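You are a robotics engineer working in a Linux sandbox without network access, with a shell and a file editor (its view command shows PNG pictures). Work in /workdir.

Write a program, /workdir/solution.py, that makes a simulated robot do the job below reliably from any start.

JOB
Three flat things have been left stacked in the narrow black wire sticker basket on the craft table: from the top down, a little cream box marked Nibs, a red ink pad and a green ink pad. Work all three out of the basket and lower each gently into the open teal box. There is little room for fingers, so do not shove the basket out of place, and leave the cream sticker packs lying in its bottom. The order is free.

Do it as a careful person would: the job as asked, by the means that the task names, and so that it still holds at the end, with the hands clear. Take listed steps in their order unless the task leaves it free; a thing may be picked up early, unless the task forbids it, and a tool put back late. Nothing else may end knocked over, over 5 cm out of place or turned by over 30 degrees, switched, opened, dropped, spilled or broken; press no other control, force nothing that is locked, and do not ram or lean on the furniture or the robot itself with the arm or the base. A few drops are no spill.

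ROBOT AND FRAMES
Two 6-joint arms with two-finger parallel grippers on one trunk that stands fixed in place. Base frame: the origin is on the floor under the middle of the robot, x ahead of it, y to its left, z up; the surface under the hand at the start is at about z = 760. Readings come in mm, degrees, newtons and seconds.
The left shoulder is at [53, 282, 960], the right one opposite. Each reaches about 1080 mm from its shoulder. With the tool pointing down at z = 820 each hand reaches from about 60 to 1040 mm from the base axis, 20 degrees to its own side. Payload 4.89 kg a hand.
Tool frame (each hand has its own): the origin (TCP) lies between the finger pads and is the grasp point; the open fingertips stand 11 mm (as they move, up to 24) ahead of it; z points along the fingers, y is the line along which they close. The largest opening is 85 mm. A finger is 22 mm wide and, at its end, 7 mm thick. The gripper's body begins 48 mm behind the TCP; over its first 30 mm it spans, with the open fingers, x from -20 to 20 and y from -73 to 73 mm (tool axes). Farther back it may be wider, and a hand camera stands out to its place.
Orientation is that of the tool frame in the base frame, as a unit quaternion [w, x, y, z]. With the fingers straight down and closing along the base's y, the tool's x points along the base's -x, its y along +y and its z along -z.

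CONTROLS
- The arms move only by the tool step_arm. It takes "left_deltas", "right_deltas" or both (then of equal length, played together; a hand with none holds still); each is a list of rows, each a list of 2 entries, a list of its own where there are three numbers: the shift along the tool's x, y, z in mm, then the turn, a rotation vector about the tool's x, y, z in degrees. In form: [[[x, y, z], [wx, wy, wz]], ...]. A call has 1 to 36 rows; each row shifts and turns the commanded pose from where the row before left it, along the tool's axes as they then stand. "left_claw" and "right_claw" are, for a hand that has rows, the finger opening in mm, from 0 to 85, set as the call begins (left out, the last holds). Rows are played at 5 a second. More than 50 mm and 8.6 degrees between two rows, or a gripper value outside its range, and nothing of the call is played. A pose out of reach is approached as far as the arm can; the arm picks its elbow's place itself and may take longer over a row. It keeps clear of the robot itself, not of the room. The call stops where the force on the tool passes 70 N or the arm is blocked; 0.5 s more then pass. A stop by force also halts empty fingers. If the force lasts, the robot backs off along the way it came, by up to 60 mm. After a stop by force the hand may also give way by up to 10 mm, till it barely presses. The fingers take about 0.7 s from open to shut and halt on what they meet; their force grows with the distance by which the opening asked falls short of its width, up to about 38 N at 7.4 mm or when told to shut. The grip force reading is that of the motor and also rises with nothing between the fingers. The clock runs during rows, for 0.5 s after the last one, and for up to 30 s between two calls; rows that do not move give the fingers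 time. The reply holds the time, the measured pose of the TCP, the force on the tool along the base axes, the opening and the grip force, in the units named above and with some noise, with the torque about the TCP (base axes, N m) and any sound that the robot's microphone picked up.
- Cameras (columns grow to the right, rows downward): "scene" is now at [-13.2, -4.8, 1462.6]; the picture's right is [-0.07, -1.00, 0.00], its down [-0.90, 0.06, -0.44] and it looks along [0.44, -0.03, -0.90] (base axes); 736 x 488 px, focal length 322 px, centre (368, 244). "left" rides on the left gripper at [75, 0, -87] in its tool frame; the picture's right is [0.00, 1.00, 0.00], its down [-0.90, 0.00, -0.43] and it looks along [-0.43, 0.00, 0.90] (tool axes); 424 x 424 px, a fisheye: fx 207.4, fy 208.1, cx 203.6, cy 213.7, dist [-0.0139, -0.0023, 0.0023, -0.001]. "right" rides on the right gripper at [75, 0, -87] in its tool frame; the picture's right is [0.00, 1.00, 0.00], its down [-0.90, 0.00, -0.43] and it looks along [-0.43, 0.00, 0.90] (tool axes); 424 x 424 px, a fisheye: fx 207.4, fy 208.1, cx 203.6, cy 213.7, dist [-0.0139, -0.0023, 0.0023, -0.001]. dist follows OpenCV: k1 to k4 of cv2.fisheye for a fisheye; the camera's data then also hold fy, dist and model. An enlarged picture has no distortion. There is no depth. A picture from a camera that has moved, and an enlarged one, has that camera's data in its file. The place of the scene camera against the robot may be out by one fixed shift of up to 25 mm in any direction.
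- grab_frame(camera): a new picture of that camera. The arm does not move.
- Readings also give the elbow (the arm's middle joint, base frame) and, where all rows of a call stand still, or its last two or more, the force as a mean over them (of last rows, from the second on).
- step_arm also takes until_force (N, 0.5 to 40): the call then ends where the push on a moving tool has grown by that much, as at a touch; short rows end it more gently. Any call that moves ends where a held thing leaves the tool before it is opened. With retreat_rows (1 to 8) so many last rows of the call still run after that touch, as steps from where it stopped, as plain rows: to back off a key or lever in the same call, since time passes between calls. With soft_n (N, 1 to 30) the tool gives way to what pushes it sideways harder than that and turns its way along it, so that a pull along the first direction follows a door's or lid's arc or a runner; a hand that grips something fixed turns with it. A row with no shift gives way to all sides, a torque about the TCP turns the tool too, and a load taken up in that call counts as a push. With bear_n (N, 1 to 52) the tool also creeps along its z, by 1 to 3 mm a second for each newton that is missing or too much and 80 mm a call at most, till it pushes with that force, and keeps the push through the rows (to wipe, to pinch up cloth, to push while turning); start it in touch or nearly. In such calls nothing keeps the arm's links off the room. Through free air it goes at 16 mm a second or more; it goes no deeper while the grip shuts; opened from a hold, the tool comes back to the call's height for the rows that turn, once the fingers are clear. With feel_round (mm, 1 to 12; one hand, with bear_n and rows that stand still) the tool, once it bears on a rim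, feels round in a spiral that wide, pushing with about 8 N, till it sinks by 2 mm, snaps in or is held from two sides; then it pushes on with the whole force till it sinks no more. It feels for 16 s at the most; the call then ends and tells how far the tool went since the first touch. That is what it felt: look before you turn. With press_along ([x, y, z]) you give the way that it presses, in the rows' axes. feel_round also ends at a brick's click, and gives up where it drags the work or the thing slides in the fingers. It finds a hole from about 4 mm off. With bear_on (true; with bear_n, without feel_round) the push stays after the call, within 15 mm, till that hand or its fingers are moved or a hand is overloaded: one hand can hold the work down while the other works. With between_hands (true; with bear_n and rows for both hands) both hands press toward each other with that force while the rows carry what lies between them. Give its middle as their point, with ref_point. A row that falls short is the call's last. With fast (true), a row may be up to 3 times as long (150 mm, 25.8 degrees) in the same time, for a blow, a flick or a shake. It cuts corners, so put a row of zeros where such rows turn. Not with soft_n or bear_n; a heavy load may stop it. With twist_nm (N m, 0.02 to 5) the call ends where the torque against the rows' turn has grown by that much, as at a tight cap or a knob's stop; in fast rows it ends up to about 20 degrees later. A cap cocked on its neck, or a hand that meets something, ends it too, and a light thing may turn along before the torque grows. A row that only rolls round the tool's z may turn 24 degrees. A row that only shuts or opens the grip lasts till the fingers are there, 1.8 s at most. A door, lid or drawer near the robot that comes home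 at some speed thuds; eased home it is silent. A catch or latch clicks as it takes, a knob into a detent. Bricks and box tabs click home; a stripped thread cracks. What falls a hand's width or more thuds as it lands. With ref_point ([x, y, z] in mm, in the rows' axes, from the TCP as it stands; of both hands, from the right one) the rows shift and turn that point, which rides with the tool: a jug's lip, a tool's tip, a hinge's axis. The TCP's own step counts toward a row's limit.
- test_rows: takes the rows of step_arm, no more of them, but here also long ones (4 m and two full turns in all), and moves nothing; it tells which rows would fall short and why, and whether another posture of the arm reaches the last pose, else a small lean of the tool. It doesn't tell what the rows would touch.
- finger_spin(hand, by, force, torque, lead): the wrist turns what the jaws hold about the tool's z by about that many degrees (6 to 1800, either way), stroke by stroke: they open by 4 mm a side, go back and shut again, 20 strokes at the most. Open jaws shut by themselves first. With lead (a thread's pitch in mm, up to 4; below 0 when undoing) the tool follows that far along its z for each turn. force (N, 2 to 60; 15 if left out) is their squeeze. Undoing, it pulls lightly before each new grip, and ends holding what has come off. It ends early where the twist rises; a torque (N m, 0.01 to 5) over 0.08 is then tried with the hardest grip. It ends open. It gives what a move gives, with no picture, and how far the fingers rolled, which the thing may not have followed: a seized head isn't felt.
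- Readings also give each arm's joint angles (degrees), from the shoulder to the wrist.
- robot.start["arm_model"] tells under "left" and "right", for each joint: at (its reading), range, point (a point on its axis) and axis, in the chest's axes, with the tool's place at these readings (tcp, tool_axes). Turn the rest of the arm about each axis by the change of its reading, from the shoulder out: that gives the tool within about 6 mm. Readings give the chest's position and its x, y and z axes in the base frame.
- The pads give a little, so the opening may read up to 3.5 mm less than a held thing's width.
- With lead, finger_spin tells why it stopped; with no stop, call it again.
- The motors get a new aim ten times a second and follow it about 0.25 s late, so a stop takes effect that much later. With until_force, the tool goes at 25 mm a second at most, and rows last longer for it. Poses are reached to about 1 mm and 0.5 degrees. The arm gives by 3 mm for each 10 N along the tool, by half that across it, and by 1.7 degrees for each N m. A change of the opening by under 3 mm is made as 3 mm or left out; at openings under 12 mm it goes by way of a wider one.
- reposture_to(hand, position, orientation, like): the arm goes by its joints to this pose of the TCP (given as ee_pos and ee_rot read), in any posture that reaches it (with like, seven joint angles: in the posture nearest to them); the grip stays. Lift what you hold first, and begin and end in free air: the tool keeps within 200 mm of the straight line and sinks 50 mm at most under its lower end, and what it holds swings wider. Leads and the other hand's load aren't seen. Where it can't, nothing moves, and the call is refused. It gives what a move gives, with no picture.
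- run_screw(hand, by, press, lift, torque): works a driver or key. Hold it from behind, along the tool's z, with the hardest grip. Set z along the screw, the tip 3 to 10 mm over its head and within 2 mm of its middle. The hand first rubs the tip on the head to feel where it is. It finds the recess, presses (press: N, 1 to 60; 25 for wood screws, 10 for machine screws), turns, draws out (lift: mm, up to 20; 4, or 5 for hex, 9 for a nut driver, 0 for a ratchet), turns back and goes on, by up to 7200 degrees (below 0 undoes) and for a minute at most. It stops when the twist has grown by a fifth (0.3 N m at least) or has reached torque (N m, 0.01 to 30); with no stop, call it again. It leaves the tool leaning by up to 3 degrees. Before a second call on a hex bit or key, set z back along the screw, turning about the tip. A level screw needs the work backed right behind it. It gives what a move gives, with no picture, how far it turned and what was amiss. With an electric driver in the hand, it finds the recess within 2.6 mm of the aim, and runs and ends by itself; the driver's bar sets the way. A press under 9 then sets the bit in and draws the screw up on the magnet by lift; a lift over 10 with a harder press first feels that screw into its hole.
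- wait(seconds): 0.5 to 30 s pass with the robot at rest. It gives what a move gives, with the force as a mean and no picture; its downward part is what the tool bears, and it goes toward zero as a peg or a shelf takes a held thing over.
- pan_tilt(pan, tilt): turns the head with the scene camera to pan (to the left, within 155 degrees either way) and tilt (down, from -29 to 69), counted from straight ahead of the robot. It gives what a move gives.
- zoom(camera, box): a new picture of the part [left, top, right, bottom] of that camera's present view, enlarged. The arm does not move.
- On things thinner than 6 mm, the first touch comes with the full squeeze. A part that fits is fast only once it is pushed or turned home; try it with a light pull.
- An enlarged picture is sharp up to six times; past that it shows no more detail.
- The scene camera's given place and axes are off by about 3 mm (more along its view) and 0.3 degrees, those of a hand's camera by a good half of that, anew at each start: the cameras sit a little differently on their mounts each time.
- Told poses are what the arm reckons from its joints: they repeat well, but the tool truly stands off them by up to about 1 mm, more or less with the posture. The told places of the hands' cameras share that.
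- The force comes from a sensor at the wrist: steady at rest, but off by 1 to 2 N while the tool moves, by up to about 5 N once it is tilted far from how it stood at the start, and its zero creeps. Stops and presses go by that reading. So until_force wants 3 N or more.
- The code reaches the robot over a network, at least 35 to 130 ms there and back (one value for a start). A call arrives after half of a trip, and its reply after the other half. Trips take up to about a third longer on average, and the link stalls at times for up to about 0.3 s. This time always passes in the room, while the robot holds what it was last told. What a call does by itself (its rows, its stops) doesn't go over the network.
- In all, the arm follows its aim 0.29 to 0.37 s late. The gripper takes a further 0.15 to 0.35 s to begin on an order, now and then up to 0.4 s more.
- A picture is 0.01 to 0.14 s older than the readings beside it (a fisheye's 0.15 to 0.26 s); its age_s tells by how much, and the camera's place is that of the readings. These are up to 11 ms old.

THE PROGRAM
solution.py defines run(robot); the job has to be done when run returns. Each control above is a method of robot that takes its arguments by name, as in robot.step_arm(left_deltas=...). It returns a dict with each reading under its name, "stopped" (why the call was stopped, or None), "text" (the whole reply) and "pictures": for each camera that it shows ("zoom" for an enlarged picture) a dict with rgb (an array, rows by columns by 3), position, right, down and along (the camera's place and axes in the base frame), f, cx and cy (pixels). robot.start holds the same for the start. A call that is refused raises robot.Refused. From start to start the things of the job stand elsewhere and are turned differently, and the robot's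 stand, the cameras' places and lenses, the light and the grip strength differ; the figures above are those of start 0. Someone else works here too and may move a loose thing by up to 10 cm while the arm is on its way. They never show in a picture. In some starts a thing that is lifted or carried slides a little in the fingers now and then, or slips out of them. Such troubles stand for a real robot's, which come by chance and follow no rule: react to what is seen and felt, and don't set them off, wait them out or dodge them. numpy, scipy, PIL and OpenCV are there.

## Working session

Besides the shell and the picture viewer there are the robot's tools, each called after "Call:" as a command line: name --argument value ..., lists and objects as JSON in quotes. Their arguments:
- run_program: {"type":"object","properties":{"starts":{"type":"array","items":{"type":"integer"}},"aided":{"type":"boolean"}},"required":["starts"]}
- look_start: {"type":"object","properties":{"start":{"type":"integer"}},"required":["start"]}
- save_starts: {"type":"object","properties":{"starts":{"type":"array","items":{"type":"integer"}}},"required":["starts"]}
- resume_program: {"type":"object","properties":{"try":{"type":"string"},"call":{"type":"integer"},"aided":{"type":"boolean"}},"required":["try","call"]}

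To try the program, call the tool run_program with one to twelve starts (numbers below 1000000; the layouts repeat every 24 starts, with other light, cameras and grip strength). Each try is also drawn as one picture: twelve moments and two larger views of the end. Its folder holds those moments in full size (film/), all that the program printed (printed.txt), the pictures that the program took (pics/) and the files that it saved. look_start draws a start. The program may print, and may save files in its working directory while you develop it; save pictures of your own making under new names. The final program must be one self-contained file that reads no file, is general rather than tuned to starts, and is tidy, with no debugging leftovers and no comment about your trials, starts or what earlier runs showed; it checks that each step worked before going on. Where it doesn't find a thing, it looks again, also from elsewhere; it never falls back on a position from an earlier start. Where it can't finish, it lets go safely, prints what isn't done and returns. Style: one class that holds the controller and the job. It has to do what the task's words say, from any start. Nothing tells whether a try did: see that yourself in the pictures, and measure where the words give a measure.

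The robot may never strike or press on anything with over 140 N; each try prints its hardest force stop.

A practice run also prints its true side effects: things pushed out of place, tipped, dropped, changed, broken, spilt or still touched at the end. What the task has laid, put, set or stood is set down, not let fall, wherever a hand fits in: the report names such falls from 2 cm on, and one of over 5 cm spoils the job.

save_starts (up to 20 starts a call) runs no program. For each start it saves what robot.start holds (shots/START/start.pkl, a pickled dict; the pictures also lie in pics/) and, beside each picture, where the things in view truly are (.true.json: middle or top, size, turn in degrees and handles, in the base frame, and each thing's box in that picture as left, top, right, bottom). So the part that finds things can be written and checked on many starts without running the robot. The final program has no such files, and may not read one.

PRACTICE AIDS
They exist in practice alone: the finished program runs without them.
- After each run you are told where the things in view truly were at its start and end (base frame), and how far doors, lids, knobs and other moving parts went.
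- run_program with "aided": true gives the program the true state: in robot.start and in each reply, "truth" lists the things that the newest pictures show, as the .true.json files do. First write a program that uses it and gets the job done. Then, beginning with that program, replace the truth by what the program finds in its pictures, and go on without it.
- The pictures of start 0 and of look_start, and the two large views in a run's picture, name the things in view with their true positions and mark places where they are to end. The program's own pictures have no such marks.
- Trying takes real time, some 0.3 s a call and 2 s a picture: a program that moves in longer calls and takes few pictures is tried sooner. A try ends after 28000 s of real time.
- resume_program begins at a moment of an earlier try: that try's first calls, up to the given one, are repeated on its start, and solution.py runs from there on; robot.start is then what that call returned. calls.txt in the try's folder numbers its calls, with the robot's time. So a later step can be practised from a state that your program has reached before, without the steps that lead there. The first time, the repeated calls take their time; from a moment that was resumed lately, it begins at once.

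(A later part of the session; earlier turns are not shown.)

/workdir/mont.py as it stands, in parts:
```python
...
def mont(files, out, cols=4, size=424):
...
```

Call:
run_program --starts '[1,2,3,4,5,6,7,8,9,10,11,24]' --aided true

```text
start 1: the program ran to its end; ended at 60 s after 43 calls; force stops 0; side effects: red pad was dropped, not set down; red ink pad was let fall 9 cm into its place; picture: runs/004_start1/film.png
truly, at the start (base frame, mm): tin of nibs middle [370.0, 130.0, 830.0], turned 90.0 degrees; open gift box middle [422.0, -86.0, 800.0], turned -94.0 degrees; red ink pad middle [370.0, 130.0, 814.0], turned -180.0 degrees; green ink pad middle [370.0, 130.0, 799.0], turned -180.0 degrees; thick notebook middle [655.0, -35.0, 877.0], turned 100.0 degrees; corner rounder lever middle [404.0, -404.0, 1082.0], turned to -0.0 degrees (shut 0.0, open 82.0); sage notebook middle [620.0, 129.0, 864.0], turned 128.0 degrees; sage notebook middle [610.0, 121.0, 864.0], turned 128.0 degrees; sage notebook middle [600.0, 114.0, 864.0], turned 128.0 degrees; box of push pins middle [510.0, 160.0, 787.0], turned 95.0 degrees; corner rounder ram middle [422.0, -450.0, 987.0], slid to -0.0 (shut 0.0, open 70.0); wire easel middle [611.0, 122.0, 825.0], turned 128.0 degrees; wire basket middle [375.0, 125.0, 795.0], turned 90.0 degrees; sticker pack middle [375.0, 125.0, 785.0], turned 90.0 degrees; corner rounder die middle [422.0, -450.0, 872.0], slid to -0.0 (shut 0.0, open 34.0); sticker pack middle [375.0, 125.0, 771.0], turned 88.0 degrees
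truly, at the end (base frame, mm): 
truly, parts that move: corner rounder lever turns from 0 (shut) to 82 (open) degrees: -0 at the start, -0 to -0 on the way, -0 at the end; corner rounder ram slides from 0 (shut) to 70 (open) mm: -0 at the start, -0 to -0 on the way, -0 at the end; corner rounder die slides from 0 (shut) to 34 (open) mm: -0 at the start, -0 to -0 on the way, -0 at the end; eyelet setter lever turns from 0 (shut) to 82 (open) degrees: -0 at the start, -0 to -0 on the way, -0 at the end; eyelet setter ram slides from 0 (shut) to 70 (open) mm: -0 at the start, -0 to -0 on the way, -0 at the end
LOST red ink pad [370.0, 131.0, 868.0] -180.0 0 at [402.6  -2.2 881.4]

start 2: the program ran to its end; ended at 72 s after 46 calls; force stops 0; side effects: none; picture: runs/004_start2/film.png
truly, at the start (base frame, mm): tin of nibs middle [370.0, 180.0, 830.0], turned 90.0 degrees; open gift box middle [459.0, -132.0, 800.0], turned 170.0 degrees; red ink pad middle [370.0, 180.0, 814.0], turned -180.0 degrees; green ink pad middle [370.0, 180.0, 799.0], turned -180.0 degrees; thick notebook middle [655.0, 15.0, 877.0], turned 100.0 degrees; corner rounder lever middle [404.0, -354.0, 1082.0], turned to -0.0 degrees (shut 0.0, open 82.0); corner rounder ram middle [422.0, -400.0, 987.0], slid to -0.0 (shut 0.0, open 70.0); sage notebook middle [620.0, 179.0, 864.0], turned 128.0 degrees; sage notebook middle [600.0, 164.0, 864.0], turned 128.0 degrees; sage notebook middle [610.0, 171.0, 864.0], turned 128.0 degrees; corner rounder die middle [423.0, -400.0, 872.0], slid to -0.0 (shut 0.0, open 34.0); box of push pins middle [510.0, 210.0, 787.0], turned 95.0 degrees; wire easel middle [610.0, 172.0, 825.0], turned 128.0 degrees; corner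 rounder middle [419.0, -400.0, 869.0], turned 90.0 degrees; wire basket middle [375.0, 175.0, 795.0], turned 90.0 degrees; sticker pack middle [375.0, 175.0, 785.0], turned 90.0 degrees
truly, at the end (base frame, mm): tin of nibs middle [459.0, -132.0, 772.0], turned 80.0 degrees; open gift box middle [459.0, -132.0, 800.0], turned 170.0 degrees; red ink pad middle [459.0, -132.0, 787.0], turned 170.0 degrees; green ink pad middle [459.0, -132.0, 802.0], turned 170.0 degrees; thick notebook middle [655.0, 15.0, 877.0], turned 100.0 degrees; corner rounder lever middle [404.0, -354.0, 1082.0], turned to -0.0 degrees (shut 0.0, open 82.0); corner rounder ram middle [422.0, -400.0, 987.0], slid to -0.0 (shut 0.0, open 70.0); corner rounder die middle [423.0, -400.0, 872.0], slid to -0.0 (shut 0.0, open 34.0); corner rounder middle [419.0, -400.0, 869.0], turned 90.0 degrees; sage notebook middle [600.0, 164.0, 864.0], turned 128.0 degrees; eyelet setter lever middle [395.0, -584.0, 1068.0], turned to -0.0 degrees (shut 0.0, open 82.0); sage notebook middle [610.0, 171.0, 864.0], turned 128.0 degrees; wire basket middle [375.0, 175.0, 795.0], turned 90.0 degrees; sticker pack middle [375.0, 175.0, 785.0], turned 90.0 degrees; sticker pack middle [375.0, 175.0, 771.0], turned 88.0 degrees; sage notebook middle [620.0, 179.0, 864.0], turned 128.0 degrees
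truly, parts that move: corner rounder lever turns from 0 (shut) to 82 (open) degrees: -0 at the start, -0 to -0 on the way, -0 at the end; corner rounder ram slides from 0 (shut) to 70 (open) mm: -0 at the start, -0 to -0 on the way, -0 at the end; corner rounder die slides from 0 (shut) to 34 (open) mm: -0 at the start, -0 to -0 on the way, -0 at the end; eyelet setter lever turns from 0 (shut) to 82 (open) degrees: -0 at the start, -0 to -0 on the way, -0 at the end; eyelet setter ram slides from 0 (shut) to 70 (open) mm: -0 at the start, -0 to -0 on the way, -0 at the end

start 3: the program ran to its end; ended at 54 s after 38 calls; force stops 0; side effects: red pad was dropped, not set down; red ink pad was let fall 10 cm into its place; picture: runs/004_start3/film.png
truly, at the start (base frame, mm): tin of nibs middle [320.0, 130.0, 830.0], turned 90.0 degrees; open gift box middle [412.0, -163.0, 800.0], turned 90.0 degrees; red ink pad middle [320.0, 130.0, 814.0], turned -180.0 degrees; green ink pad middle [320.0, 130.0, 799.0], turned -180.0 degrees; sage notebook middle [570.0, 129.0, 864.0], turned 128.0 degrees; sage notebook middle [560.0, 121.0, 864.0], turned 128.0 degrees; sage notebook middle [550.0, 114.0, 864.0], turned 128.0 degrees; box of push pins middle [460.0, 160.0, 787.0], turned 95.0 degrees; memo pad middle [700.0, -390.0, 764.0], turned 86.0 degrees; wire easel middle [560.0, 122.0, 825.0], turned 128.0 degrees; thick notebook middle [605.0, -35.0, 877.0], turned 100.0 degrees; corner rounder lever middle [354.0, -404.0, 1082.0], turned to -0.0 degrees (shut 0.0, open 82.0); corner rounder ram middle [372.0, -450.0, 987.0], slid to -0.0 (shut 0.0, open 70.0); memo pad middle [710.0, -500.0, 764.0], turned 89.0 degrees; wire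 basket middle [325.0, 125.0, 795.0], turned 90.0 degrees; sticker pack middle [325.0, 125.0, 785.0], turned 90.0 degrees
truly, at the end (base frame, mm): 
truly, parts that move: corner rounder lever turns from 0 (shut) to 82 (open) degrees: -0 at the start, -0 to -0 on the way, -0 at the end; corner rounder ram slides from 0 (shut) to 70 (open) mm: -0 at the start, -0 to -0 on the way, -0 at the end; corner rounder die slides from 0 (shut) to 34 (open) mm: -0 at the start, -0 to -0 on the way, -0 at the end
LOST red ink pad [320.0, 130.0, 870.0] -180.0 1 at [358.6   5.5 882.4]
LOST green ink pad [320.0, 130.0, 799.0] 180.0 0 at [319.6 130.  868.1]

start 4: the program ran to its end; ended at 69 s after 46 calls; force stops 0; side effects: none; picture: runs/004_start4/film.png
truly, at the start (base frame, mm): tin of nibs middle [370.0, 80.0, 830.0], turned 90.0 degrees; open gift box middle [393.0, -173.0, 800.0], turned -68.0 degrees; red ink pad middle [370.0, 80.0, 814.0], turned -180.0 degrees; green ink pad middle [370.0, 80.0, 799.0], turned -180.0 degrees; corner rounder lever middle [404.0, -454.0, 1082.0], turned to -0.0 degrees (shut 0.0, open 82.0); corner rounder ram middle [422.0, -500.0, 987.0], slid to -0.0 (shut 0.0, open 70.0); sage notebook middle [620.0, 79.0, 864.0], turned 128.0 degrees; sage notebook middle [610.0, 71.0, 864.0], turned 128.0 degrees; sage notebook middle [600.0, 64.0, 864.0], turned 128.0 degrees; thick notebook middle [655.0, -85.0, 877.0], turned 100.0 degrees; corner rounder die middle [423.0, -500.0, 872.0], slid to -0.0 (shut 0.0, open 34.0); corner rounder middle [419.0, -500.0, 869.0], turned 90.0 degrees; memo pad middle [750.0, -440.0, 764.0], turned 86.0 degrees; box of push pins middle [510.0, 110.0, 787.0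], turned 95.0 degrees; wire easel middle [610.0, 72.0, 825.0], turned 128.0 degrees; wooden gift tag middle [620.0, -580.0, 762.0], turned 90.0 degrees
truly, at the end (base frame, mm): tin of nibs middle [394.0, -173.0, 772.0], turned 112.0 degrees; open gift box middle [393.0, -173.0, 800.0], turned -68.0 degrees; red ink pad middle [393.0, -173.0, 787.0], turned -158.0 degrees; green ink pad middle [393.0, -173.0, 802.0], turned -158.0 degrees; thick notebook middle [655.0, -85.0, 877.0], turned 100.0 degrees; wire basket middle [375.0, 75.0, 795.0], turned 90.0 degrees; sticker pack middle [375.0, 75.0, 785.0], turned 90.0 degrees; sticker pack middle [375.0, 75.0, 771.0], turned 88.0 degrees; corner rounder lever middle [404.0, -454.0, 1082.0], turned to -0.0 degrees (shut 0.0, open 82.0); sage notebook middle [600.0, 64.0, 864.0], turned 128.0 degrees; corner rounder ram middle [422.0, -500.0, 987.0], slid to -0.0 (shut 0.0, open 70.0); sage notebook middle [610.0, 71.0, 864.0], turned 128.0 degrees; corner rounder die middle [423.0, -500.0, 872.0], slid to -0.0 (shut 0.0, open 34.0); box of push pins middle [510.0, 110.0, 787.0], turned 95.0 degrees; sage notebook middle [620.0, 79.0, 864.0], turned 128.0 degrees; corner rounder middle [419.0, -500.0, 869.0], turned 90.0 degrees
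truly, parts that move: corner rounder lever turns from 0 (shut) to 82 (open) degrees: -0 at the start, -0 to -0 on the way, -0 at the end; corner rounder ram slides from 0 (shut) to 70 (open) mm: -0 at the start, -0 to -0 on the way, -0 at the end; corner rounder die slides from 0 (shut) to 34 (open) mm: -0 at the start, -0 to -0 on the way, -0 at the end; eyelet setter lever turns from 0 (shut) to 82 (open) degrees: -0 at the start, -0 to -0 on the way, -0 at the end

start 5: the program ran to its end; ended at 66 s after 46 calls; force stops 0; side effects: none; picture: runs/004_start5/film.png
truly, at the start (base frame, mm): tin of nibs middle [320.0, 130.0, 830.0], turned 90.0 degrees; open gift box middle [350.0, -90.0, 800.0], turned 30.0 degrees; red ink pad middle [320.0, 130.0, 814.0], turned -180.0 degrees; green ink pad middle [320.0, 130.0, 799.0], turned -180.0 degrees; thick notebook middle [605.0, -35.0, 877.0], turned 100.0 degrees; corner rounder lever middle [354.0, -404.0, 1082.0], turned to -0.0 degrees (shut 0.0, open 82.0); sage notebook middle [570.0, 129.0, 864.0], turned 128.0 degrees; sage notebook middle [560.0, 121.0, 864.0], turned 128.0 degrees; corner rounder ram middle [372.0, -450.0, 987.0], slid to -0.0 (shut 0.0, open 70.0); sage notebook middle [550.0, 114.0, 864.0], turned 128.0 degrees; corner rounder die middle [372.0, -450.0, 872.0], slid to -0.0 (shut 0.0, open 34.0); box of push pins middle [460.0, 160.0, 787.0], turned 95.0 degrees; wire easel middle [561.0, 122.0, 825.0], turned 128.0 degrees; memo pad middle [700.0, -390.0, 764.0], turned 86.0 degrees; corner rounder middle [369.0, -450.0, 869.0], turned 90.0 degrees
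truly, at the end (base frame, mm): tin of nibs middle [350.0, -89.0, 772.0], turned 120.0 degrees; open gift box middle [350.0, -90.0, 800.0], turned 30.0 degrees; red ink pad middle [351.0, -91.0, 787.0], turned -150.0 degrees; green ink pad middle [350.0, -91.0, 802.0], turned -150.0 degrees; wire basket middle [325.0, 125.0, 795.0], turned 90.0 degrees; sticker pack middle [325.0, 125.0, 785.0], turned 90.0 degrees; thick notebook middle [605.0, -35.0, 877.0], turned 100.0 degrees; sticker pack middle [325.0, 125.0, 771.0], turned 88.0 degrees; sage notebook middle [550.0, 114.0, 864.0], turned 128.0 degrees; sage notebook middle [560.0, 121.0, 864.0], turned 128.0 degrees; box of push pins middle [460.0, 160.0, 787.0], turned 95.0 degrees; sage notebook middle [570.0, 129.0, 864.0], turned 128.0 degrees; wire easel middle [561.0, 122.0, 825.0], turned 128.0 degrees; corner rounder lever middle [354.0, -404.0, 1082.0], turned to -0.0 degrees (shut 0.0, open 82.0); corner rounder ram middle [372.0, -450.0, 987.0], slid to -0.0 (shut 0.0, open 70.0); corner rounder die middle [372.0, -450.0, 872.0], slid to -0.0 (shut 0.0, open 34.0)
truly, parts that move: corner rounder lever turns from 0 (shut) to 82 (open) degrees: -0 at the start, -0 to -0 on the way, -0 at the end; corner rounder ram slides from 0 (shut) to 70 (open) mm: -0 at the start, -0 to -0 on the way, -0 at the end; corner rounder die slides from 0 (shut) to 34 (open) mm: -0 at the start, -0 to -0 on the way, -0 at the end; eyelet setter lever turns from 0 (shut) to 82 (open) degrees: -0 at the start, -0 to -0 on the way, -0 at the end

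start 6: the program ran to its end; ended at 72 s after 46 calls; force stops 0; side effects: none; picture: runs/004_start6/film.png
truly, at the start (base frame, mm): tin of nibs middle [320.0, 130.0, 830.0], turned 90.0 degrees; open gift box middle [452.0, -147.0, 800.0], turned 16.0 degrees; red ink pad middle [320.0, 130.0, 814.0], turned -180.0 degrees; green ink pad middle [320.0, 130.0, 799.0], turned -180.0 degrees; thick notebook middle [605.0, -35.0, 877.0], turned 100.0 degrees; corner rounder lever middle [354.0, -404.0, 1082.0], turned to -0.0 degrees (shut 0.0, open 82.0); sage notebook middle [570.0, 129.0, 864.0], turned 128.0 degrees; sage notebook middle [560.0, 121.0, 864.0], turned 128.0 degrees; sage notebook middle [550.0, 114.0, 864.0], turned 128.0 degrees; corner rounder ram middle [372.0, -450.0, 987.0], slid to -0.0 (shut 0.0, open 70.0); box of push pins middle [460.0, 160.0, 787.0], turned 95.0 degrees; memo pad middle [700.0, -390.0, 764.0], turned 86.0 degrees; corner rounder die middle [372.0, -450.0, 872.0], slid to -0.0 (shut 0.0, open 34.0); wire easel middle [561.0, 122.0, 825.0], turned 128.0 degrees; corner rounder middle [369.0, -450.0, 869.0], turned 90.0 degrees; wire basket middle [325.0, 125.0, 795.0], turned 90.0 degrees
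truly, at the end (base frame, mm): tin of nibs middle [452.0, -147.0, 772.0], turned 106.0 degrees; open gift box middle [452.0, -147.0, 800.0], turned 16.0 degrees; red ink pad middle [452.0, -147.0, 787.0], turned -164.0 degrees; green ink pad middle [453.0, -147.0, 802.0], turned -164.0 degrees; thick notebook middle [605.0, -35.0, 877.0], turned 100.0 degrees; sage notebook middle [550.0, 114.0, 864.0], turned 128.0 degrees; sage notebook middle [560.0, 121.0, 864.0], turned 128.0 degrees; sage notebook middle [570.0, 129.0, 864.0], turned 128.0 degrees; corner rounder lever middle [354.0, -404.0, 1082.0], turned to -0.0 degrees (shut 0.0, open 82.0); corner rounder ram middle [372.0, -450.0, 987.0], slid to -0.0 (shut 0.0, open 70.0); corner rounder die middle [372.0, -450.0, 872.0], slid to -0.0 (shut 0.0, open 34.0); wire easel middle [561.0, 122.0, 825.0], turned 128.0 degrees; wire basket middle [325.0, 125.0, 795.0], turned 90.0 degrees; sticker pack middle [325.0, 125.0, 785.0], turned 90.0 degrees; box of push pins middle [460.0, 160.0, 787.0], turned 95.0 degrees; corner rounder middle [369.0, -450.0, 869.0], turned 90.0 degrees
truly, parts that move: corner rounder lever turns from 0 (shut) to 82 (open) degrees: -0 at the start, -0 to -0 on the way, -0 at the end; corner rounder ram slides from 0 (shut) to 70 (open) mm: -0 at the start, -0 to -0 on the way, -0 at the end; corner rounder die slides from 0 (shut) to 34 (open) mm: -0 at the start, -0 to -0 on the way, -0 at the end

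start 7: the program ran to its end; ended at 69 s after 46 calls; force stops 0; side effects: none; picture: runs/004_start7/film.png
truly, at the start (base frame, mm): tin of nibs middle [320.0, 130.0, 830.0], turned 90.0 degrees; open gift box middle [422.0, -175.0, 800.0], turned -145.0 degrees; red ink pad middle [320.0, 130.0, 814.0], turned -180.0 degrees; green ink pad middle [320.0, 130.0, 799.0], turned -180.0 degrees; corner rounder lever middle [354.0, -404.0, 1082.0], turned to -0.0 degrees (shut 0.0, open 82.0); sage notebook middle [570.0, 129.0, 864.0], turned 128.0 degrees; sage notebook middle [560.0, 121.0, 864.0], turned 128.0 degrees; sage notebook middle [550.0, 114.0, 864.0], turned 128.0 degrees; corner rounder ram middle [372.0, -450.0, 987.0], slid to -0.0 (shut 0.0, open 70.0); box of push pins middle [460.0, 160.0, 787.0], turned 95.0 degrees; wire easel middle [561.0, 122.0, 825.0], turned 128.0 degrees; thick notebook middle [605.0, -35.0, 877.0], turned 100.0 degrees; wire basket middle [325.0, 125.0, 795.0], turned 90.0 degrees; sticker pack middle [325.0, 125.0, 785.0], turned 90.0 degrees; corner rounder die middle [372.0, -450.0, 872.0], slid to -0.0 (shut 0.0, open 34.0); sticker pack middle [325.0, 125.0, 771.0], turned 88.0 degrees
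truly, at the end (base frame, mm): tin of nibs middle [421.0, -176.0, 772.0], turned 125.0 degrees; open gift box middle [422.0, -175.0, 800.0], turned -145.0 degrees; red ink pad middle [421.0, -176.0, 787.0], turned -145.0 degrees; green ink pad middle [422.0, -176.0, 802.0], turned -145.0 degrees; thick notebook middle [605.0, -35.0, 877.0], turned 100.0 degrees; corner rounder lever middle [354.0, -404.0, 1082.0], turned to -0.0 degrees (shut 0.0, open 82.0); corner rounder ram middle [372.0, -450.0, 987.0], slid to -0.0 (shut 0.0, open 70.0); corner rounder die middle [372.0, -450.0, 872.0], slid to -0.0 (shut 0.0, open 34.0); corner rounder middle [369.0, -450.0, 869.0], turned 90.0 degrees; sage notebook middle [550.0, 114.0, 864.0], turned 128.0 degrees; sage notebook middle [560.0, 121.0, 864.0], turned 128.0 degrees; sage notebook middle [570.0, 129.0, 864.0], turned 128.0 degrees; wire basket middle [325.0, 125.0, 795.0], turned 90.0 degrees; sticker pack middle [325.0, 124.0, 785.0], turned 90.0 degrees; sticker pack middle [325.0, 125.0, 771.0], turned 88.0 degrees; wire easel middle [561.0, 122.0, 825.0], turned 128.0 degrees
truly, parts that move: corner rounder lever turns from 0 (shut) to 82 (open) degrees: -0 at the start, -0 to -0 on the way, -0 at the end; corner rounder ram slides from 0 (shut) to 70 (open) mm: -0 at the start, -0 to -0 on the way, -0 at the end; corner rounder die slides from 0 (shut) to 34 (open) mm: -0 at the start, -0 to -0 on the way, -0 at the end; eyelet setter lever turns from 0 (shut) to 82 (open) degrees: -0 at the start, -0 to -0 on the way, -0 at the end

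start 8: the program ran to its end; ended at 75 s after 46 calls; force stops 0; side effects: none; picture: runs/004_start8/film.png
truly, at the start (base frame, mm): tin of nibs middle [320.0, 130.0, 830.0], turned 90.0 degrees; open gift box middle [437.0, -229.0, 800.0], turned -119.0 degrees; red ink pad middle [320.0, 130.0, 814.0], turned -180.0 degrees; green ink pad middle [320.0, 130.0, 799.0], turned -180.0 degrees; sage notebook middle [570.0, 129.0, 864.0], turned 128.0 degrees; sage notebook middle [560.0, 121.0, 864.0], turned 128.0 degrees; sage notebook middle [550.0, 114.0, 864.0], turned 128.0 degrees; corner rounder lever middle [354.0, -404.0, 1082.0], turned to -0.0 degrees (shut 0.0, open 82.0); corner rounder ram middle [372.0, -450.0, 987.0], slid to -0.0 (shut 0.0, open 70.0); wire easel middle [560.0, 122.0, 825.0], turned 128.0 degrees; box of push pins middle [460.0, 160.0, 787.0], turned 95.0 degrees; thick notebook middle [605.0, -35.0, 877.0], turned 100.0 degrees; corner rounder die middle [373.0, -450.0, 872.0], slid to -0.0 (shut 0.0, open 34.0); memo pad middle [700.0, -390.0, 764.0], turned 86.0 degrees; corner rounder middle [369.0, -450.0, 869.0], turned 90.0 degrees; memo pad middle [710.0, -500.0, 764.0], turned 89.0 degrees
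truly, at the end (base frame, mm): open gift box middle [437.0, -229.0, 800.0], turned -119.0 degrees; red ink pad middle [436.0, -229.0, 787.0], turned 151.0 degrees; green ink pad middle [437.0, -229.0, 802.0], turned 151.0 degrees; corner rounder ram middle [372.0, -450.0, 987.0], slid to -0.0 (shut 0.0, open 70.0); corner rounder die middle [373.0, -450.0, 872.0], slid to -0.0 (shut 0.0, open 34.0); corner rounder lever middle [354.0, -404.0, 1082.0], turned to -0.0 degrees (shut 0.0, open 82.0); thick notebook middle [605.0, -35.0, 877.0], turned 100.0 degrees; corner rounder middle [369.0, -450.0, 869.0], turned 90.0 degrees; memo pad middle [700.0, -390.0, 764.0], turned 86.0 degrees; sage notebook middle [550.0, 114.0, 864.0], turned 128.0 degrees; wooden gift tag middle [570.0, -530.0, 762.0], turned 90.0 degrees; sage notebook middle [560.0, 121.0, 864.0], turned 128.0 degrees; sage notebook middle [570.0, 129.0, 864.0], turned 128.0 degrees; wire basket middle [325.0, 125.0, 795.0], turned 90.0 degrees; sticker pack middle [325.0, 125.0, 785.0], turned 90.0 degrees; eyelet setter lever middle [345.0, -634.0, 1068.0], turned to -0.0 degrees (shut 0.0, open 82.0)
truly, parts that move: corner rounder lever turns from 0 (shut) to 82 (open) degrees: -0 at the start, -0 to -0 on the way, -0 at the end; corner rounder ram slides from 0 (shut) to 70 (open) mm: -0 at the start, -0 to -0 on the way, -0 at the end; corner rounder die slides from 0 (shut) to 34 (open) mm: -0 at the start, -0 to -0 on the way, -0 at the end; eyelet setter lever turns from 0 (shut) to 82 (open) degrees: -0 at the start, -0 to -0 on the way, -0 at the end

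start 9: the program ran to its end; ended at 74 s after 46 calls; force stops 0; side effects: none; picture: runs/004_start9/film.png
truly, at the start (base frame, mm): tin of nibs middle [320.0, 130.0, 830.0], turned 90.0 degrees; open gift box middle [403.0, -189.0, 800.0], turned -138.0 degrees; red ink pad middle [320.0, 130.0, 814.0], turned -180.0 degrees; green ink pad middle [320.0, 130.0, 799.0], turned -180.0 degrees; thick notebook middle [605.0, -35.0, 877.0], turned 100.0 degrees; corner rounder lever middle [354.0, -404.0, 1082.0], turned to -0.0 degrees (shut 0.0, open 82.0); sage notebook middle [570.0, 129.0, 864.0], turned 128.0 degrees; sage notebook middle [560.0, 121.0, 864.0], turned 128.0 degrees; sage notebook middle [550.0, 114.0, 864.0], turned 128.0 degrees; corner rounder ram middle [372.0, -450.0, 987.0], slid to -0.0 (shut 0.0, open 70.0); box of push pins middle [460.0, 160.0, 787.0], turned 95.0 degrees; wire easel middle [561.0, 122.0, 825.0], turned 128.0 degrees; corner rounder die middle [372.0, -450.0, 872.0], slid to -0.0 (shut 0.0, open 34.0); wire basket middle [325.0, 125.0, 795.0], turned 90.0 degrees; sticker pack middle [325.0, 125.0, 785.0], turned 90.0 degrees; sticker pack middle [325.0, 125.0, 771.0], turned 88.0 degrees
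truly, at the end (base frame, mm): tin of nibs middle [403.0, -189.0, 772.0], turned 132.0 degrees; open gift box middle [403.0, -189.0, 800.0], turned -138.0 degrees; red ink pad middle [403.0, -189.0, 787.0], turned -138.0 degrees; green ink pad middle [404.0, -188.0, 802.0], turned -138.0 degrees; thick notebook middle [605.0, -35.0, 877.0], turned 100.0 degrees; corner rounder lever middle [354.0, -404.0, 1082.0], turned to -0.0 degrees (shut 0.0, open 82.0); corner rounder ram middle [372.0, -450.0, 987.0], slid to -0.0 (shut 0.0, open 70.0); corner rounder die middle [372.0, -450.0, 872.0], slid to -0.0 (shut 0.0, open 34.0); corner rounder middle [369.0, -450.0, 869.0], turned 90.0 degrees; sage notebook middle [550.0, 114.0, 864.0], turned 128.0 degrees; sage notebook middle [560.0, 121.0, 864.0], turned 128.0 degrees; wire basket middle [325.0, 125.0, 795.0], turned 90.0 degrees; sticker pack middle [325.0, 125.0, 785.0], turned 90.0 degrees; sticker pack middle [325.0, 125.0, 771.0], turned 87.0 degrees; sage notebook middle [570.0, 129.0, 864.0], turned 128.0 degrees; wire easel middle [561.0, 122.0, 825.0], turned 128.0 degrees
truly, parts that move: corner rounder lever turns from 0 (shut) to 82 (open) degrees: -0 at the start, -0 to -0 on the way, -0 at the end; corner rounder ram slides from 0 (shut) to 70 (open) mm: -0 at the start, -0 to -0 on the way, -0 at the end; corner rounder die slides from 0 (shut) to 34 (open) mm: -0 at the start, -0 to -0 on the way, -0 at the end; eyelet setter lever turns from 0 (shut) to 82 (open) degrees: -0 at the start, -0 to -0 on the way, -0 at the end

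start 10: the program ran to its end; ended at 71 s after 46 calls; force stops 0; side effects: none; picture: runs/004_start10/film.png
truly, at the start (base frame, mm): tin of nibs middle [320.0, 130.0, 830.0], turned 90.0 degrees; open gift box middle [402.0, -86.0, 800.0], turned 21.0 degrees; red ink pad middle [320.0, 130.0, 814.0], turned -180.0 degrees; green ink pad middle [320.0, 130.0, 799.0], turned -180.0 degrees; thick notebook middle [605.0, -35.0, 877.0], turned 100.0 degrees; corner rounder lever middle [354.0, -404.0, 1082.0], turned to -0.0 degrees (shut 0.0, open 82.0); sage notebook middle [550.0, 114.0, 864.0], turned 128.0 degrees; sage notebook middle [560.0, 121.0, 864.0], turned 128.0 degrees; sage notebook middle [570.0, 129.0, 864.0], turned 128.0 degrees; corner rounder ram middle [372.0, -450.0, 987.0], slid to -0.0 (shut 0.0, open 70.0); box of push pins middle [460.0, 160.0, 787.0], turned 95.0 degrees; wire easel middle [561.0, 122.0, 825.0], turned 128.0 degrees; corner rounder die middle [372.0, -450.0, 872.0], slid to -0.0 (shut 0.0, open 34.0); memo pad middle [700.0, -390.0, 764.0], turned 86.0 degrees; corner rounder middle [369.0, -450.0, 869.0], turned 90.0 degrees; wire basket middle [325.0, 125.0, 795.0], turned 90.0 degrees
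truly, at the end (base frame, mm): tin of nibs middle [403.0, -86.0, 772.0], turned 111.0 degrees; open gift box middle [402.0, -86.0, 800.0], turned 21.0 degrees; red ink pad middle [403.0, -86.0, 787.0], turned -159.0 degrees; green ink pad middle [402.0, -86.0, 802.0], turned -159.0 degrees; thick notebook middle [605.0, -35.0, 877.0], turned 100.0 degrees; sage notebook middle [550.0, 114.0, 864.0], turned 128.0 degrees; wire basket middle [325.0, 125.0, 795.0], turned 90.0 degrees; sticker pack middle [325.0, 125.0, 785.0], turned 90.0 degrees; sage notebook middle [560.0, 121.0, 864.0], turned 128.0 degrees; sticker pack middle [325.0, 125.0, 771.0], turned 88.0 degrees; sage notebook middle [570.0, 129.0, 864.0], turned 128.0 degrees; box of push pins middle [460.0, 160.0, 787.0], turned 95.0 degrees; wire easel middle [561.0, 122.0, 825.0], turned 128.0 degrees; corner rounder lever middle [354.0, -404.0, 1082.0], turned to -0.0 degrees (shut 0.0, open 82.0); corner rounder ram middle [372.0, -450.0, 987.0], slid to -0.0 (shut 0.0, open 70.0); corner rounder die middle [372.0, -450.0, 872.0], slid to -0.0 (shut 0.0, open 34.0)
truly, parts that move: corner rounder lever turns from 0 (shut) to 82 (open) degrees: -0 at the start, -0 to -0 on the way, -0 at the end; corner rounder ram slides from 0 (shut) to 70 (open) mm: -0 at the start, -0 to -0 on the way, -0 at the end; corner rounder die slides from 0 (shut) to 34 (open) mm: -0 at the start, -0 to -0 on the way, -0 at the end; eyelet setter lever turns from 0 (shut) to 82 (open) degrees: -0 at the start, -0 to -0 on the way, -0 at the end

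start 11: the program ran to its end; ended at 66 s after 46 calls; force stops 0; side effects: tin of nibs was let fall 3 cm into its place; picture: runs/004_start11/film.png
truly, at the start (base frame, mm): tin of nibs middle [370.0, 130.0, 830.0], turned 90.0 degrees; open gift box middle [410.0, -109.0, 800.0], turned -98.0 degrees; red ink pad middle [370.0, 130.0, 814.0], turned -180.0 degrees; green ink pad middle [370.0, 130.0, 799.0], turned -180.0 degrees; sage notebook middle [620.0, 129.0, 864.0], turned 128.0 degrees; sage notebook middle [610.0, 121.0, 864.0], turned 128.0 degrees; sage notebook middle [600.0, 114.0, 864.0], turned 128.0 degrees; corner rounder lever middle [404.0, -404.0, 1082.0], turned to -0.0 degrees (shut 0.0, open 82.0); box of push pins middle [510.0, 160.0, 787.0], turned 95.0 degrees; wire easel middle [611.0, 122.0, 825.0], turned 128.0 degrees; thick notebook middle [655.0, -35.0, 877.0], turned 100.0 degrees; corner rounder ram middle [422.0, -450.0, 987.0], slid to -0.0 (shut 0.0, open 70.0); wire basket middle [375.0, 125.0, 795.0], turned 90.0 degrees; sticker pack middle [375.0, 125.0, 785.0], turned 90.0 degrees; corner rounder die middle [422.0, -450.0, 872.0], slid to -0.0 (shut 0.0, open 34.0); sticker pack middle [375.0, 125.0, 771.0], turned 88.0 degrees
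truly, at the end (base frame, mm): tin of nibs middle [410.0, -111.0, 772.0], turned 82.0 degrees; open gift box middle [410.0, -109.0, 800.0], turned -98.0 degrees; red ink pad middle [410.0, -109.0, 787.0], turned 172.0 degrees; green ink pad middle [411.0, -109.0, 802.0], turned 172.0 degrees; thick notebook middle [655.0, -35.0, 877.0], turned 100.0 degrees; wire basket middle [375.0, 125.0, 795.0], turned 90.0 degrees; sticker pack middle [375.0, 125.0, 785.0], turned 90.0 degrees; sticker pack middle [375.0, 125.0, 771.0], turned 88.0 degrees; sage notebook middle [600.0, 114.0, 864.0], turned 128.0 degrees; corner rounder lever middle [404.0, -404.0, 1082.0], turned to -0.0 degrees (shut 0.0, open 82.0); sage notebook middle [610.0, 121.0, 864.0], turned 128.0 degrees; box of push pins middle [510.0, 160.0, 787.0], turned 95.0 degrees; sage notebook middle [620.0, 129.0, 864.0], turned 128.0 degrees; wire easel middle [611.0, 122.0, 825.0], turned 128.0 degrees; corner rounder ram middle [422.0, -450.0, 987.0], slid to -0.0 (shut 0.0, open 70.0); corner rounder die middle [422.0, -450.0, 872.0], slid to -0.0 (shut 0.0, open 34.0)
truly, parts that move: corner rounder lever turns from 0 (shut) to 82 (open) degrees: -0 at the start, -0 to -0 on the way, -0 at the end; corner rounder ram slides from 0 (shut) to 70 (open) mm: -0 at the start, -0 to -0 on the way, -0 at the end; corner rounder die slides from 0 (shut) to 34 (open) mm: -0 at the start, -0 to -0 on the way, -0 at the end; eyelet setter lever turns from 0 (shut) to 82 (open) degrees: -0 at the start, -0 to -0 on the way, -0 at the end

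start 24: the program ran to its end; ended at 76 s after 46 calls; force stops 0; side effects: none; picture: runs/004_start24/film.png
truly, at the start (base frame, mm): tin of nibs middle [370.0, 180.0, 830.0], turned 90.0 degrees; open gift box middle [449.0, -156.0, 800.0], turned 177.0 degrees; red ink pad middle [370.0, 180.0, 814.0], turned -180.0 degrees; green ink pad middle [370.0, 180.0, 799.0], turned -180.0 degrees; corner rounder lever middle [404.0, -354.0, 1082.0], turned to -0.0 degrees (shut 0.0, open 82.0); corner rounder ram middle [422.0, -400.0, 987.0], slid to -0.0 (shut 0.0, open 70.0); sage notebook middle [620.0, 179.0, 864.0], turned 128.0 degrees; sage notebook middle [610.0, 171.0, 864.0], turned 128.0 degrees; sage notebook middle [600.0, 164.0, 864.0], turned 128.0 degrees; box of push pins middle [510.0, 210.0, 787.0], turned 95.0 degrees; corner rounder die middle [422.0, -400.0, 872.0], slid to -0.0 (shut 0.0, open 34.0); thick notebook middle [655.0, 15.0, 877.0], turned 100.0 degrees; wire easel middle [611.0, 172.0, 825.0], turned 128.0 degrees; corner rounder middle [419.0, -400.0, 869.0], turned 90.0 degrees; wire basket middle [375.0, 175.0, 795.0], turned 90.0 degrees; sticker pack middle [375.0, 175.0, 785.0], turned 90.0 degrees
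truly, at the end (base frame, mm): tin of nibs middle [450.0, -156.0, 772.0], turned 87.0 degrees; open gift box middle [449.0, -156.0, 800.0], turned 177.0 degrees; red ink pad middle [450.0, -156.0, 787.0], turned 177.0 degrees; green ink pad middle [450.0, -156.0, 802.0], turned 177.0 degrees; corner rounder ram middle [422.0, -400.0, 987.0], slid to -0.0 (shut 0.0, open 70.0); corner rounder die middle [422.0, -400.0, 872.0], slid to -0.0 (shut 0.0, open 34.0); corner rounder lever middle [404.0, -354.0, 1082.0], turned to -0.0 degrees (shut 0.0, open 82.0); corner rounder middle [419.0, -400.0, 869.0], turned 90.0 degrees; thick notebook middle [655.0, 15.0, 877.0], turned 100.0 degrees; eyelet setter lever middle [394.0, -584.0, 1068.0], turned to -0.0 degrees (shut 0.0, open 82.0); sage notebook middle [600.0, 164.0, 864.0], turned 128.0 degrees; wire basket middle [375.0, 175.0, 795.0], turned 90.0 degrees; sticker pack middle [375.0, 175.0, 785.0], turned 90.0 degrees; sage notebook middle [610.0, 171.0, 864.0], turned 128.0 degrees; sticker pack middle [375.0, 175.0, 771.0], turned 88.0 degrees; sage notebook middle [620.0, 179.0, 864.0], turned 128.0 degrees
truly, parts that move: corner rounder lever turns from 0 (shut) to 82 (open) degrees: -0 at the start, -0 to -0 on the way, -0 at the end; corner rounder ram slides from 0 (shut) to 70 (open) mm: -0 at the start, -0 to -0 on the way, -0 at the end; corner rounder die slides from 0 (shut) to 34 (open) mm: -0 at the start, -0 to -0 on the way, -0 at the end; eyelet setter lever turns from 0 (shut) to 82 (open) degrees: -0 at the start, -0 to -0 on the way, -0 at the end; eyelet setter ram slides from 0 (shut) to 70 (open) mm: -0 at the start, -0 to -0 on the way, -0 at the end
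```

```bash
cd /workdir; sed -n '/lookB1/,/lost1/p' runs/004_start1/lines.txt | cut -c1-260; echo; sed -n '/lookB1/,$p' runs/004_start3/lines.txt | cut -c1-260; echo; sed -n '/lookB0/,/placed0/p' runs/004_start11/lines.txt | cut -c1-260; echo; grep -h 'pic lift\|pic over' runs/004_start*/lines.txt | python3 -c "
import sys
for l in sys.stdin:
    tag=l.split()[1]; L=eval(l[l.index('['):]); print(tag,L[int(tag[-1])][1][2],L[int(tag[-1])][3],end=' | ')
"
```

```text
   pic lookB1 [('tin', [421.0, -86.0, 772.0], 86.0, 0), ('red', [370.0, 130.0, 814.0], -180.0, 0), ('gre', [370.0, 130.0, 799.0], -180.0, 0), ('ope', [422.0, -86.0, 800.0], -94.0, 0), ('wir', [375.0, 125.0, 795.0], 90.0, 0)]
go left [370. 130. 827.] -> [370.1, 129.7, 827.3] F [0.3, 0.3, 1.0] o 82.3  t 33.4 []
claw 0 [370.2, 129.6, 827.6] F [0.3, 0.7, 0.9] [-0.1, 0.04, 0.0] o 72.1 39.5 None
go left [370. 130. 882.] -> [369.7, 130.6, 881.7] F [0.5, 0.2, -1.1] o 72.1  t 37.2 []
   pic lift1 [('tin', [421.0, -86.0, 772.0], 86.0, 0), ('red', [370.0, 131.0, 868.0], -180.0, 0), ('gre', [370.0, 130.0, 799.0], -180.0, 0), ('ope', [422.0, -86.0, 800.0], -94.0, 0), ('wir', [375.0, 125.0, 795.0], 90.0, 0)]
go left [422. -86. 882.] -> [402.6, -2.2, 881.4] F [0.6, 0.9, 0.3] o 16.3 stopped in row 6 (left hand): the held thing left the tool; the comman t 39.2 []
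go left [452.6  -2.2 950. ] -> [452.6, -2.2, 950.3] F [0.8, 1.1, 0.3] o 85.3  t 40.5 []
   pic lost1 [('tin', [421.0, -86.0, 772.0], 86.0, 0), ('red', [370.0, 131.0, 868.0], -180.0, 0), ('gre', [370.0, 130.0, 799.0], -180.0, 0), ('ope', [422.0, -86.0, 800.0], -94.0, 0), ('wir', [375.0, 125.0, 795.0], 90.0, 0)]

   pic lookB1 [('tin', [412.0, -163.0, 772.0], 90.0, 0), ('red', [320.0, 130.0, 814.0], -180.0, 0), ('gre', [320.0, 130.0, 799.0], -180.0, 0), ('ope', [412.0, -163.0, 800.0], 90.0, 0), ('wir', [325.0, 125.0, 795.0], 90.0, 0)]
go left [320. 130. 827.] -> [319.4, 130.2, 826.6] F [-0.6, -0.5, -0.5] o 84.8  t 35.2 []
claw 0 [319.4, 130.1, 826.8] F [-0.3, -0.3, -0.6] [0.06, -0.04, 0.01] o 72.0 33.6 None
go left [320. 130. 882.] -> [319.4, 130.3, 881.8] F [0.0, -0.1, -1.0] o 72.0  t 38.7 []
   pic lift1 [('tin', [412.0, -163.0, 772.0], 90.0, 0), ('red', [320.0, 130.0, 870.0], -180.0, 1), ('gre', [320.0, 130.0, 799.0], 180.0, 0), ('ope', [412.0, -163.0, 800.0], 90.0, 0), ('wir', [325.0, 125.0, 795.0], 90.0, 0)]
go left [ 412. -163.  882.] -> [358.6, 5.5, 882.4] F [-0.6, -0.3, 0.2] o 27.5 stopped in row 6 (left hand): the held thing left the tool; the comman t 40.6 []
go left [408.6   5.5 950. ] -> [408.7, 5.5, 950.2] F [-0.2, 0.2, -0.3] o 85.3  t 42.6 []
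   pic lost1 [('tin', [412.0, -163.0, 772.0], 90.0, 0), ('red', [320.0, 130.0, 870.0], -180.0, 1), ('gre', [320.0, 130.0, 799.0], 180.0, 0), ('ope', [412.0, -163.0, 800.0], 90.0, 0), ('wir', [325.0, 125.0, 795.0], 90.0, 0)]
go left [370.  90. 930.] -> [369.5, 89.6, 930.0] F [-0.1, 0.6, -0.1] o 85.3  t 44.0 []
   pic lookA2 [('tin', [412.0, -163.0, 772.0], 90.0, 0), ('red', [320.0, 130.0, 870.0], -180.0, 1), ('gre', [320.0, 130.0, 799.0], 180.0, 0), ('ope', [412.0, -163.0, 800.0], 90.0, 0), ('wir', [325.0, 125.0, 795.0], 90.0, 0)]
go left [320. 130. 875.] -> [320.4, 130.7, 875.2] F [0.0, -0.3, -0.4] o 82.3  t 45.4 []
   pic lookB2 [('tin', [412.0, -163.0, 772.0], 90.0, 0), ('red', [320.0, 130.0, 870.0], -180.0, 1), ('gre', [320.0, 130.0, 799.0], 180.0, 0), ('ope', [412.0, -163.0, 800.0], 90.0, 0), ('wir', [325.0, 125.0, 795.0], 90.0, 0)]
go left [320. 130. 812.] -> [319.7, 130.8, 812.9] F [-0.2, 0.1, 0.3] o 82.3  t 48.7 []
claw 0 [319.6, 130.8, 812.9] F [-0.5, 0.0, 0.7] [0.02, -0.11, 0.01] o 72.0 33.5 None
go left [320. 130. 882.] -> [319.6, 130.0, 868.1] F [0.2, 0.2, -0.2] o 42.4 stopped in row 5 (left hand): the held thing left the tool; the comman t 52.0 []
go left [369.6 130.  950. ] -> [369.7, 130.0, 950.2] F [-0.3, -0.2, -0.4] o 85.3  t 54.3 []
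   pic lost2 [('tin', [412.0, -163.0, 772.0], 90.0, 0), ('red', [320.0, 130.0, 870.0], -180.0, 1), ('gre', [320.0, 130.0, 799.0], 180.0, 0), ('ope', [412.0, -163.0, 800.0], 90.0, 0), ('wir', [325.0, 125.0, 795.0], 90.0, 0)]

   pic lookB0 [('tin', [370.0, 130.0, 830.0], 90.0, 0), ('red', [370.0, 130.0, 814.0], -180.0, 0), ('gre', [370.0, 130.0, 799.0], -180.0, 0), ('ope', [410.0, -109.0, 800.0], -98.0, 0), ('wir', [375.0, 125.0, 795.0], 90.0, 0)]
go left [370. 130. 842.] -> [370.1, 129.8, 842.4] F [-0.1, 0.6, 0.4] o 82.5  t 11.9 []
claw 0 [370.0, 129.8, 842.5] F [-0.2, 0.4, 0.6] [-0.07, -0.02, 0.0] o 70.0 31.8 None
go left [370. 130. 882.] -> [369.8, 129.9, 881.7] F [-0.4, 0.1, 0.0] o 70.0  t 15.8 []
   pic lift0 [('tin', [370.0, 130.0, 869.0], 90.0, 0), ('red', [370.0, 130.0, 814.0], -180.0, 0), ('gre', [370.0, 130.0, 799.0], -180.0, 0), ('ope', [410.0, -109.0, 800.0], -98.0, 0), ('wir', [375.0, 125.0, 795.0], 90.0, 0)]
go left [ 410. -109.  882.] -> [409.9, -109.4, 880.5] F [-0.2, 0.4, 0.0] o 70.0  t 18.6 []
   pic over0 [('tin', [410.0, -109.0, 862.0], 82.0, 0), ('red', [370.0, 130.0, 814.0], -180.0, 0), ('gre', [370.0, 130.0, 799.0], -180.0, 0), ('ope', [410.0, -109.0, 800.0], -98.0, 0), ('wir', [375.0, 125.0, 795.0], 90.0, 0)]
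go left [ 410. -109.  770.] -> [410.3, -109.5, 820.6] F [0.0, 0.3, 0.2] o 58.8 stopped in row 7 (left hand): the held thing left the tool; the comman t 21.6 []
claw 80 [410.2, -109.6, 820.8] F [-0.2, 0.1, 0.7] [-0.02, -0.04, 0.0] o 80.1 0.1 None
go left [ 410. -109.  930.] -> [409.8, -108.8, 929.3] F [-0.3, -0.4, -0.2] o 80.1  t 25.1 []
   pic placed0 [('tin', [410.0, -110.0, 772.0], 82.0, 0), ('red', [370.0, 130.0, 814.0], -180.0, 0), ('gre', [370.0, 130.0, 799.0], -180.0, 0), ('ope', [410.0, -109.0, 800.0], -98.0, 0), ('wir', [375.0, 125.0, 795.0], 90.0, 0)]

lift0 869.0 0 | over0 868.0 0 | lift1 868.0 0 | lift2 799.0 0 | over2 799.0 0 | lift0 870.0 0 | over0 869.0 1 | lift1 869.0 1 | over1 869.0 0 | lift2 869.0 1 | over2 870.0 1 | lift0 869.0 0 | over0 862.0 0 | lift1 869.0 0 | over1 870.0 1 | lift2 870.0 1 | over2 869.0 1 | lift0 869.0 0 | over0 871.0 0 | lift1 869.0 0 | over1 869.0 0 | lift2 870.0 0 | over2 866.0 1 | lift0 870.0 1 | over0 869.0 0 | lift1 869.0 1 | over1 868.0 0 | lift2 871.0 0 | over2 870.0 0 | lift0 870.0 1 | over0 869.0 1 | lift1 870.0 1 | lift0 869.0 0 | over0 868.0 0 | lift1 870.0 0 | over1 868.0 1 | lift2 870.0 0 | over2 869.0 0 | lift0 869.0 1 | over0 869.0 1 | lift1 868.0 0 | over1 869.0 0 | lift2 870.0 0 | over2 869.0 0 | lift0 868.0 0 | over0 869.0 0 | lift1 869.0 1 | over1 870.0 1 | lift2 869.0 0 | over2 872.0 1 | lift0 868.0 0 | over0 871.0 0 | lift1 869.0 0 | over1 869.0 0 | lift2 870.0 0 | over2 870.0 0 | lift0 869.0 1 | over0 869.0 0 | lift1 870.0 0 | over1 868.0 1 | lift2 869.0 1 | over2 870.0 1 | lift0 868.0 1 | over0 869.0 0 | lift1 868.0 0 | over1 869.0 0 | lift2 869.0 0 | over2 871.0 1 | 
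```

```bash
cd /workdir; cat > dump.py <<'EOF'
import pickle,sys,os
from PIL import Image
def dump(run,tags):
    out=[]
    for e in pickle.load(open(f'runs/{run}/log.pkl','rb')):
        if e['tag'] in tags:
            os.makedirs('/tmp/d',exist_ok=True)
            f=f"/tmp/d/{run}_{e['tag']}.png"; Image.fromarray(e['pic']['rgb']).save(f); out.append(f); print(run,e['tag'],e['seen'])
    return out
EOF
python3 -c "
from dump import *; from mont import mont
f=dump('004_start1',['lift1','lost1','over2','placed2'])+dump('004_start3',['lift1','lost1','lookB2','lost2'])
mont(f,'m.png',4,424)"; tail -12 runs/004_start1/lines.txt | grep -v pic | cut -c1-200; cat runs/004_start1/printed.txt
```

```text
004_start1 lift1 ['tin of nibs', 'open gift box', 'red ink pad', 'green ink pad', 'wire basket', 'sticker pack', 'sticker pack', 'box of push pins', 'sage notebook', 'sage notebook', 'sage notebook', 'wire easel', 'corner rounder lever', 'thick notebook', 'corner rounder ram', 'eyelet setter lever']
004_start1 lost1 []
004_start1 over2 []
004_start1 placed2 []
004_start3 lift1 ['tin of nibs', 'open gift box', 'red ink pad', 'green ink pad', 'wire basket', 'sticker pack', 'sticker pack', 'box of push pins', 'sage notebook', 'sage notebook', 'sage notebook', 'wire easel', 'thick notebook', 'corner rounder lever', 'corner rounder ram']
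004_start3 lost1 []
004_start3 lookB2 []
004_start3 lost2 []
go left [370. 130. 875.] -> [369.9, 129.2, 875.3] F [0.1, 0.2, -0.2] o 82.3  t 43.5 []
go left [370. 130. 812.] -> [369.6, 130.3, 812.4] F [1.3, -0.1, 0.4] o 82.3  t 46.9 []
claw 0 [369.7, 130.3, 812.6] F [1.2, 0.0, 0.6] [0.02, 0.16, 0.01] o 72.1 39.4 None
go left [370. 130. 882.] -> [370.0, 130.4, 882.2] F [0.0, 0.4, -2.4] o 72.1  t 50.3 []
go left [422. -86. 882.] -> [421.7, -86.6, 881.6] F [0.6, 1.0, -0.5] o 72.1  t 53.0 []
go left [422. -86. 770.] -> [421.8, -87.4, 816.5] F [0.2, 0.5, -0.8] o 72.1 stopped in row 8 (left hand): the force on the tool changed by as much t 56.8 []
claw 80 [421.7, -87.3, 816.2] F [0.0, 0.5, 0.1] [-0.07, -0.01, -0.01] o 79.9 0.0 None
go left [422. -86. 930.] -> [421.3, -85.1, 930.3] F [0.4, 1.0, -0.8] o 79.9  t 60.2 []
LOST red ink pad [370.0, 131.0, 868.0] -180.0 0 at [402.6  -2.2 881.4]
```

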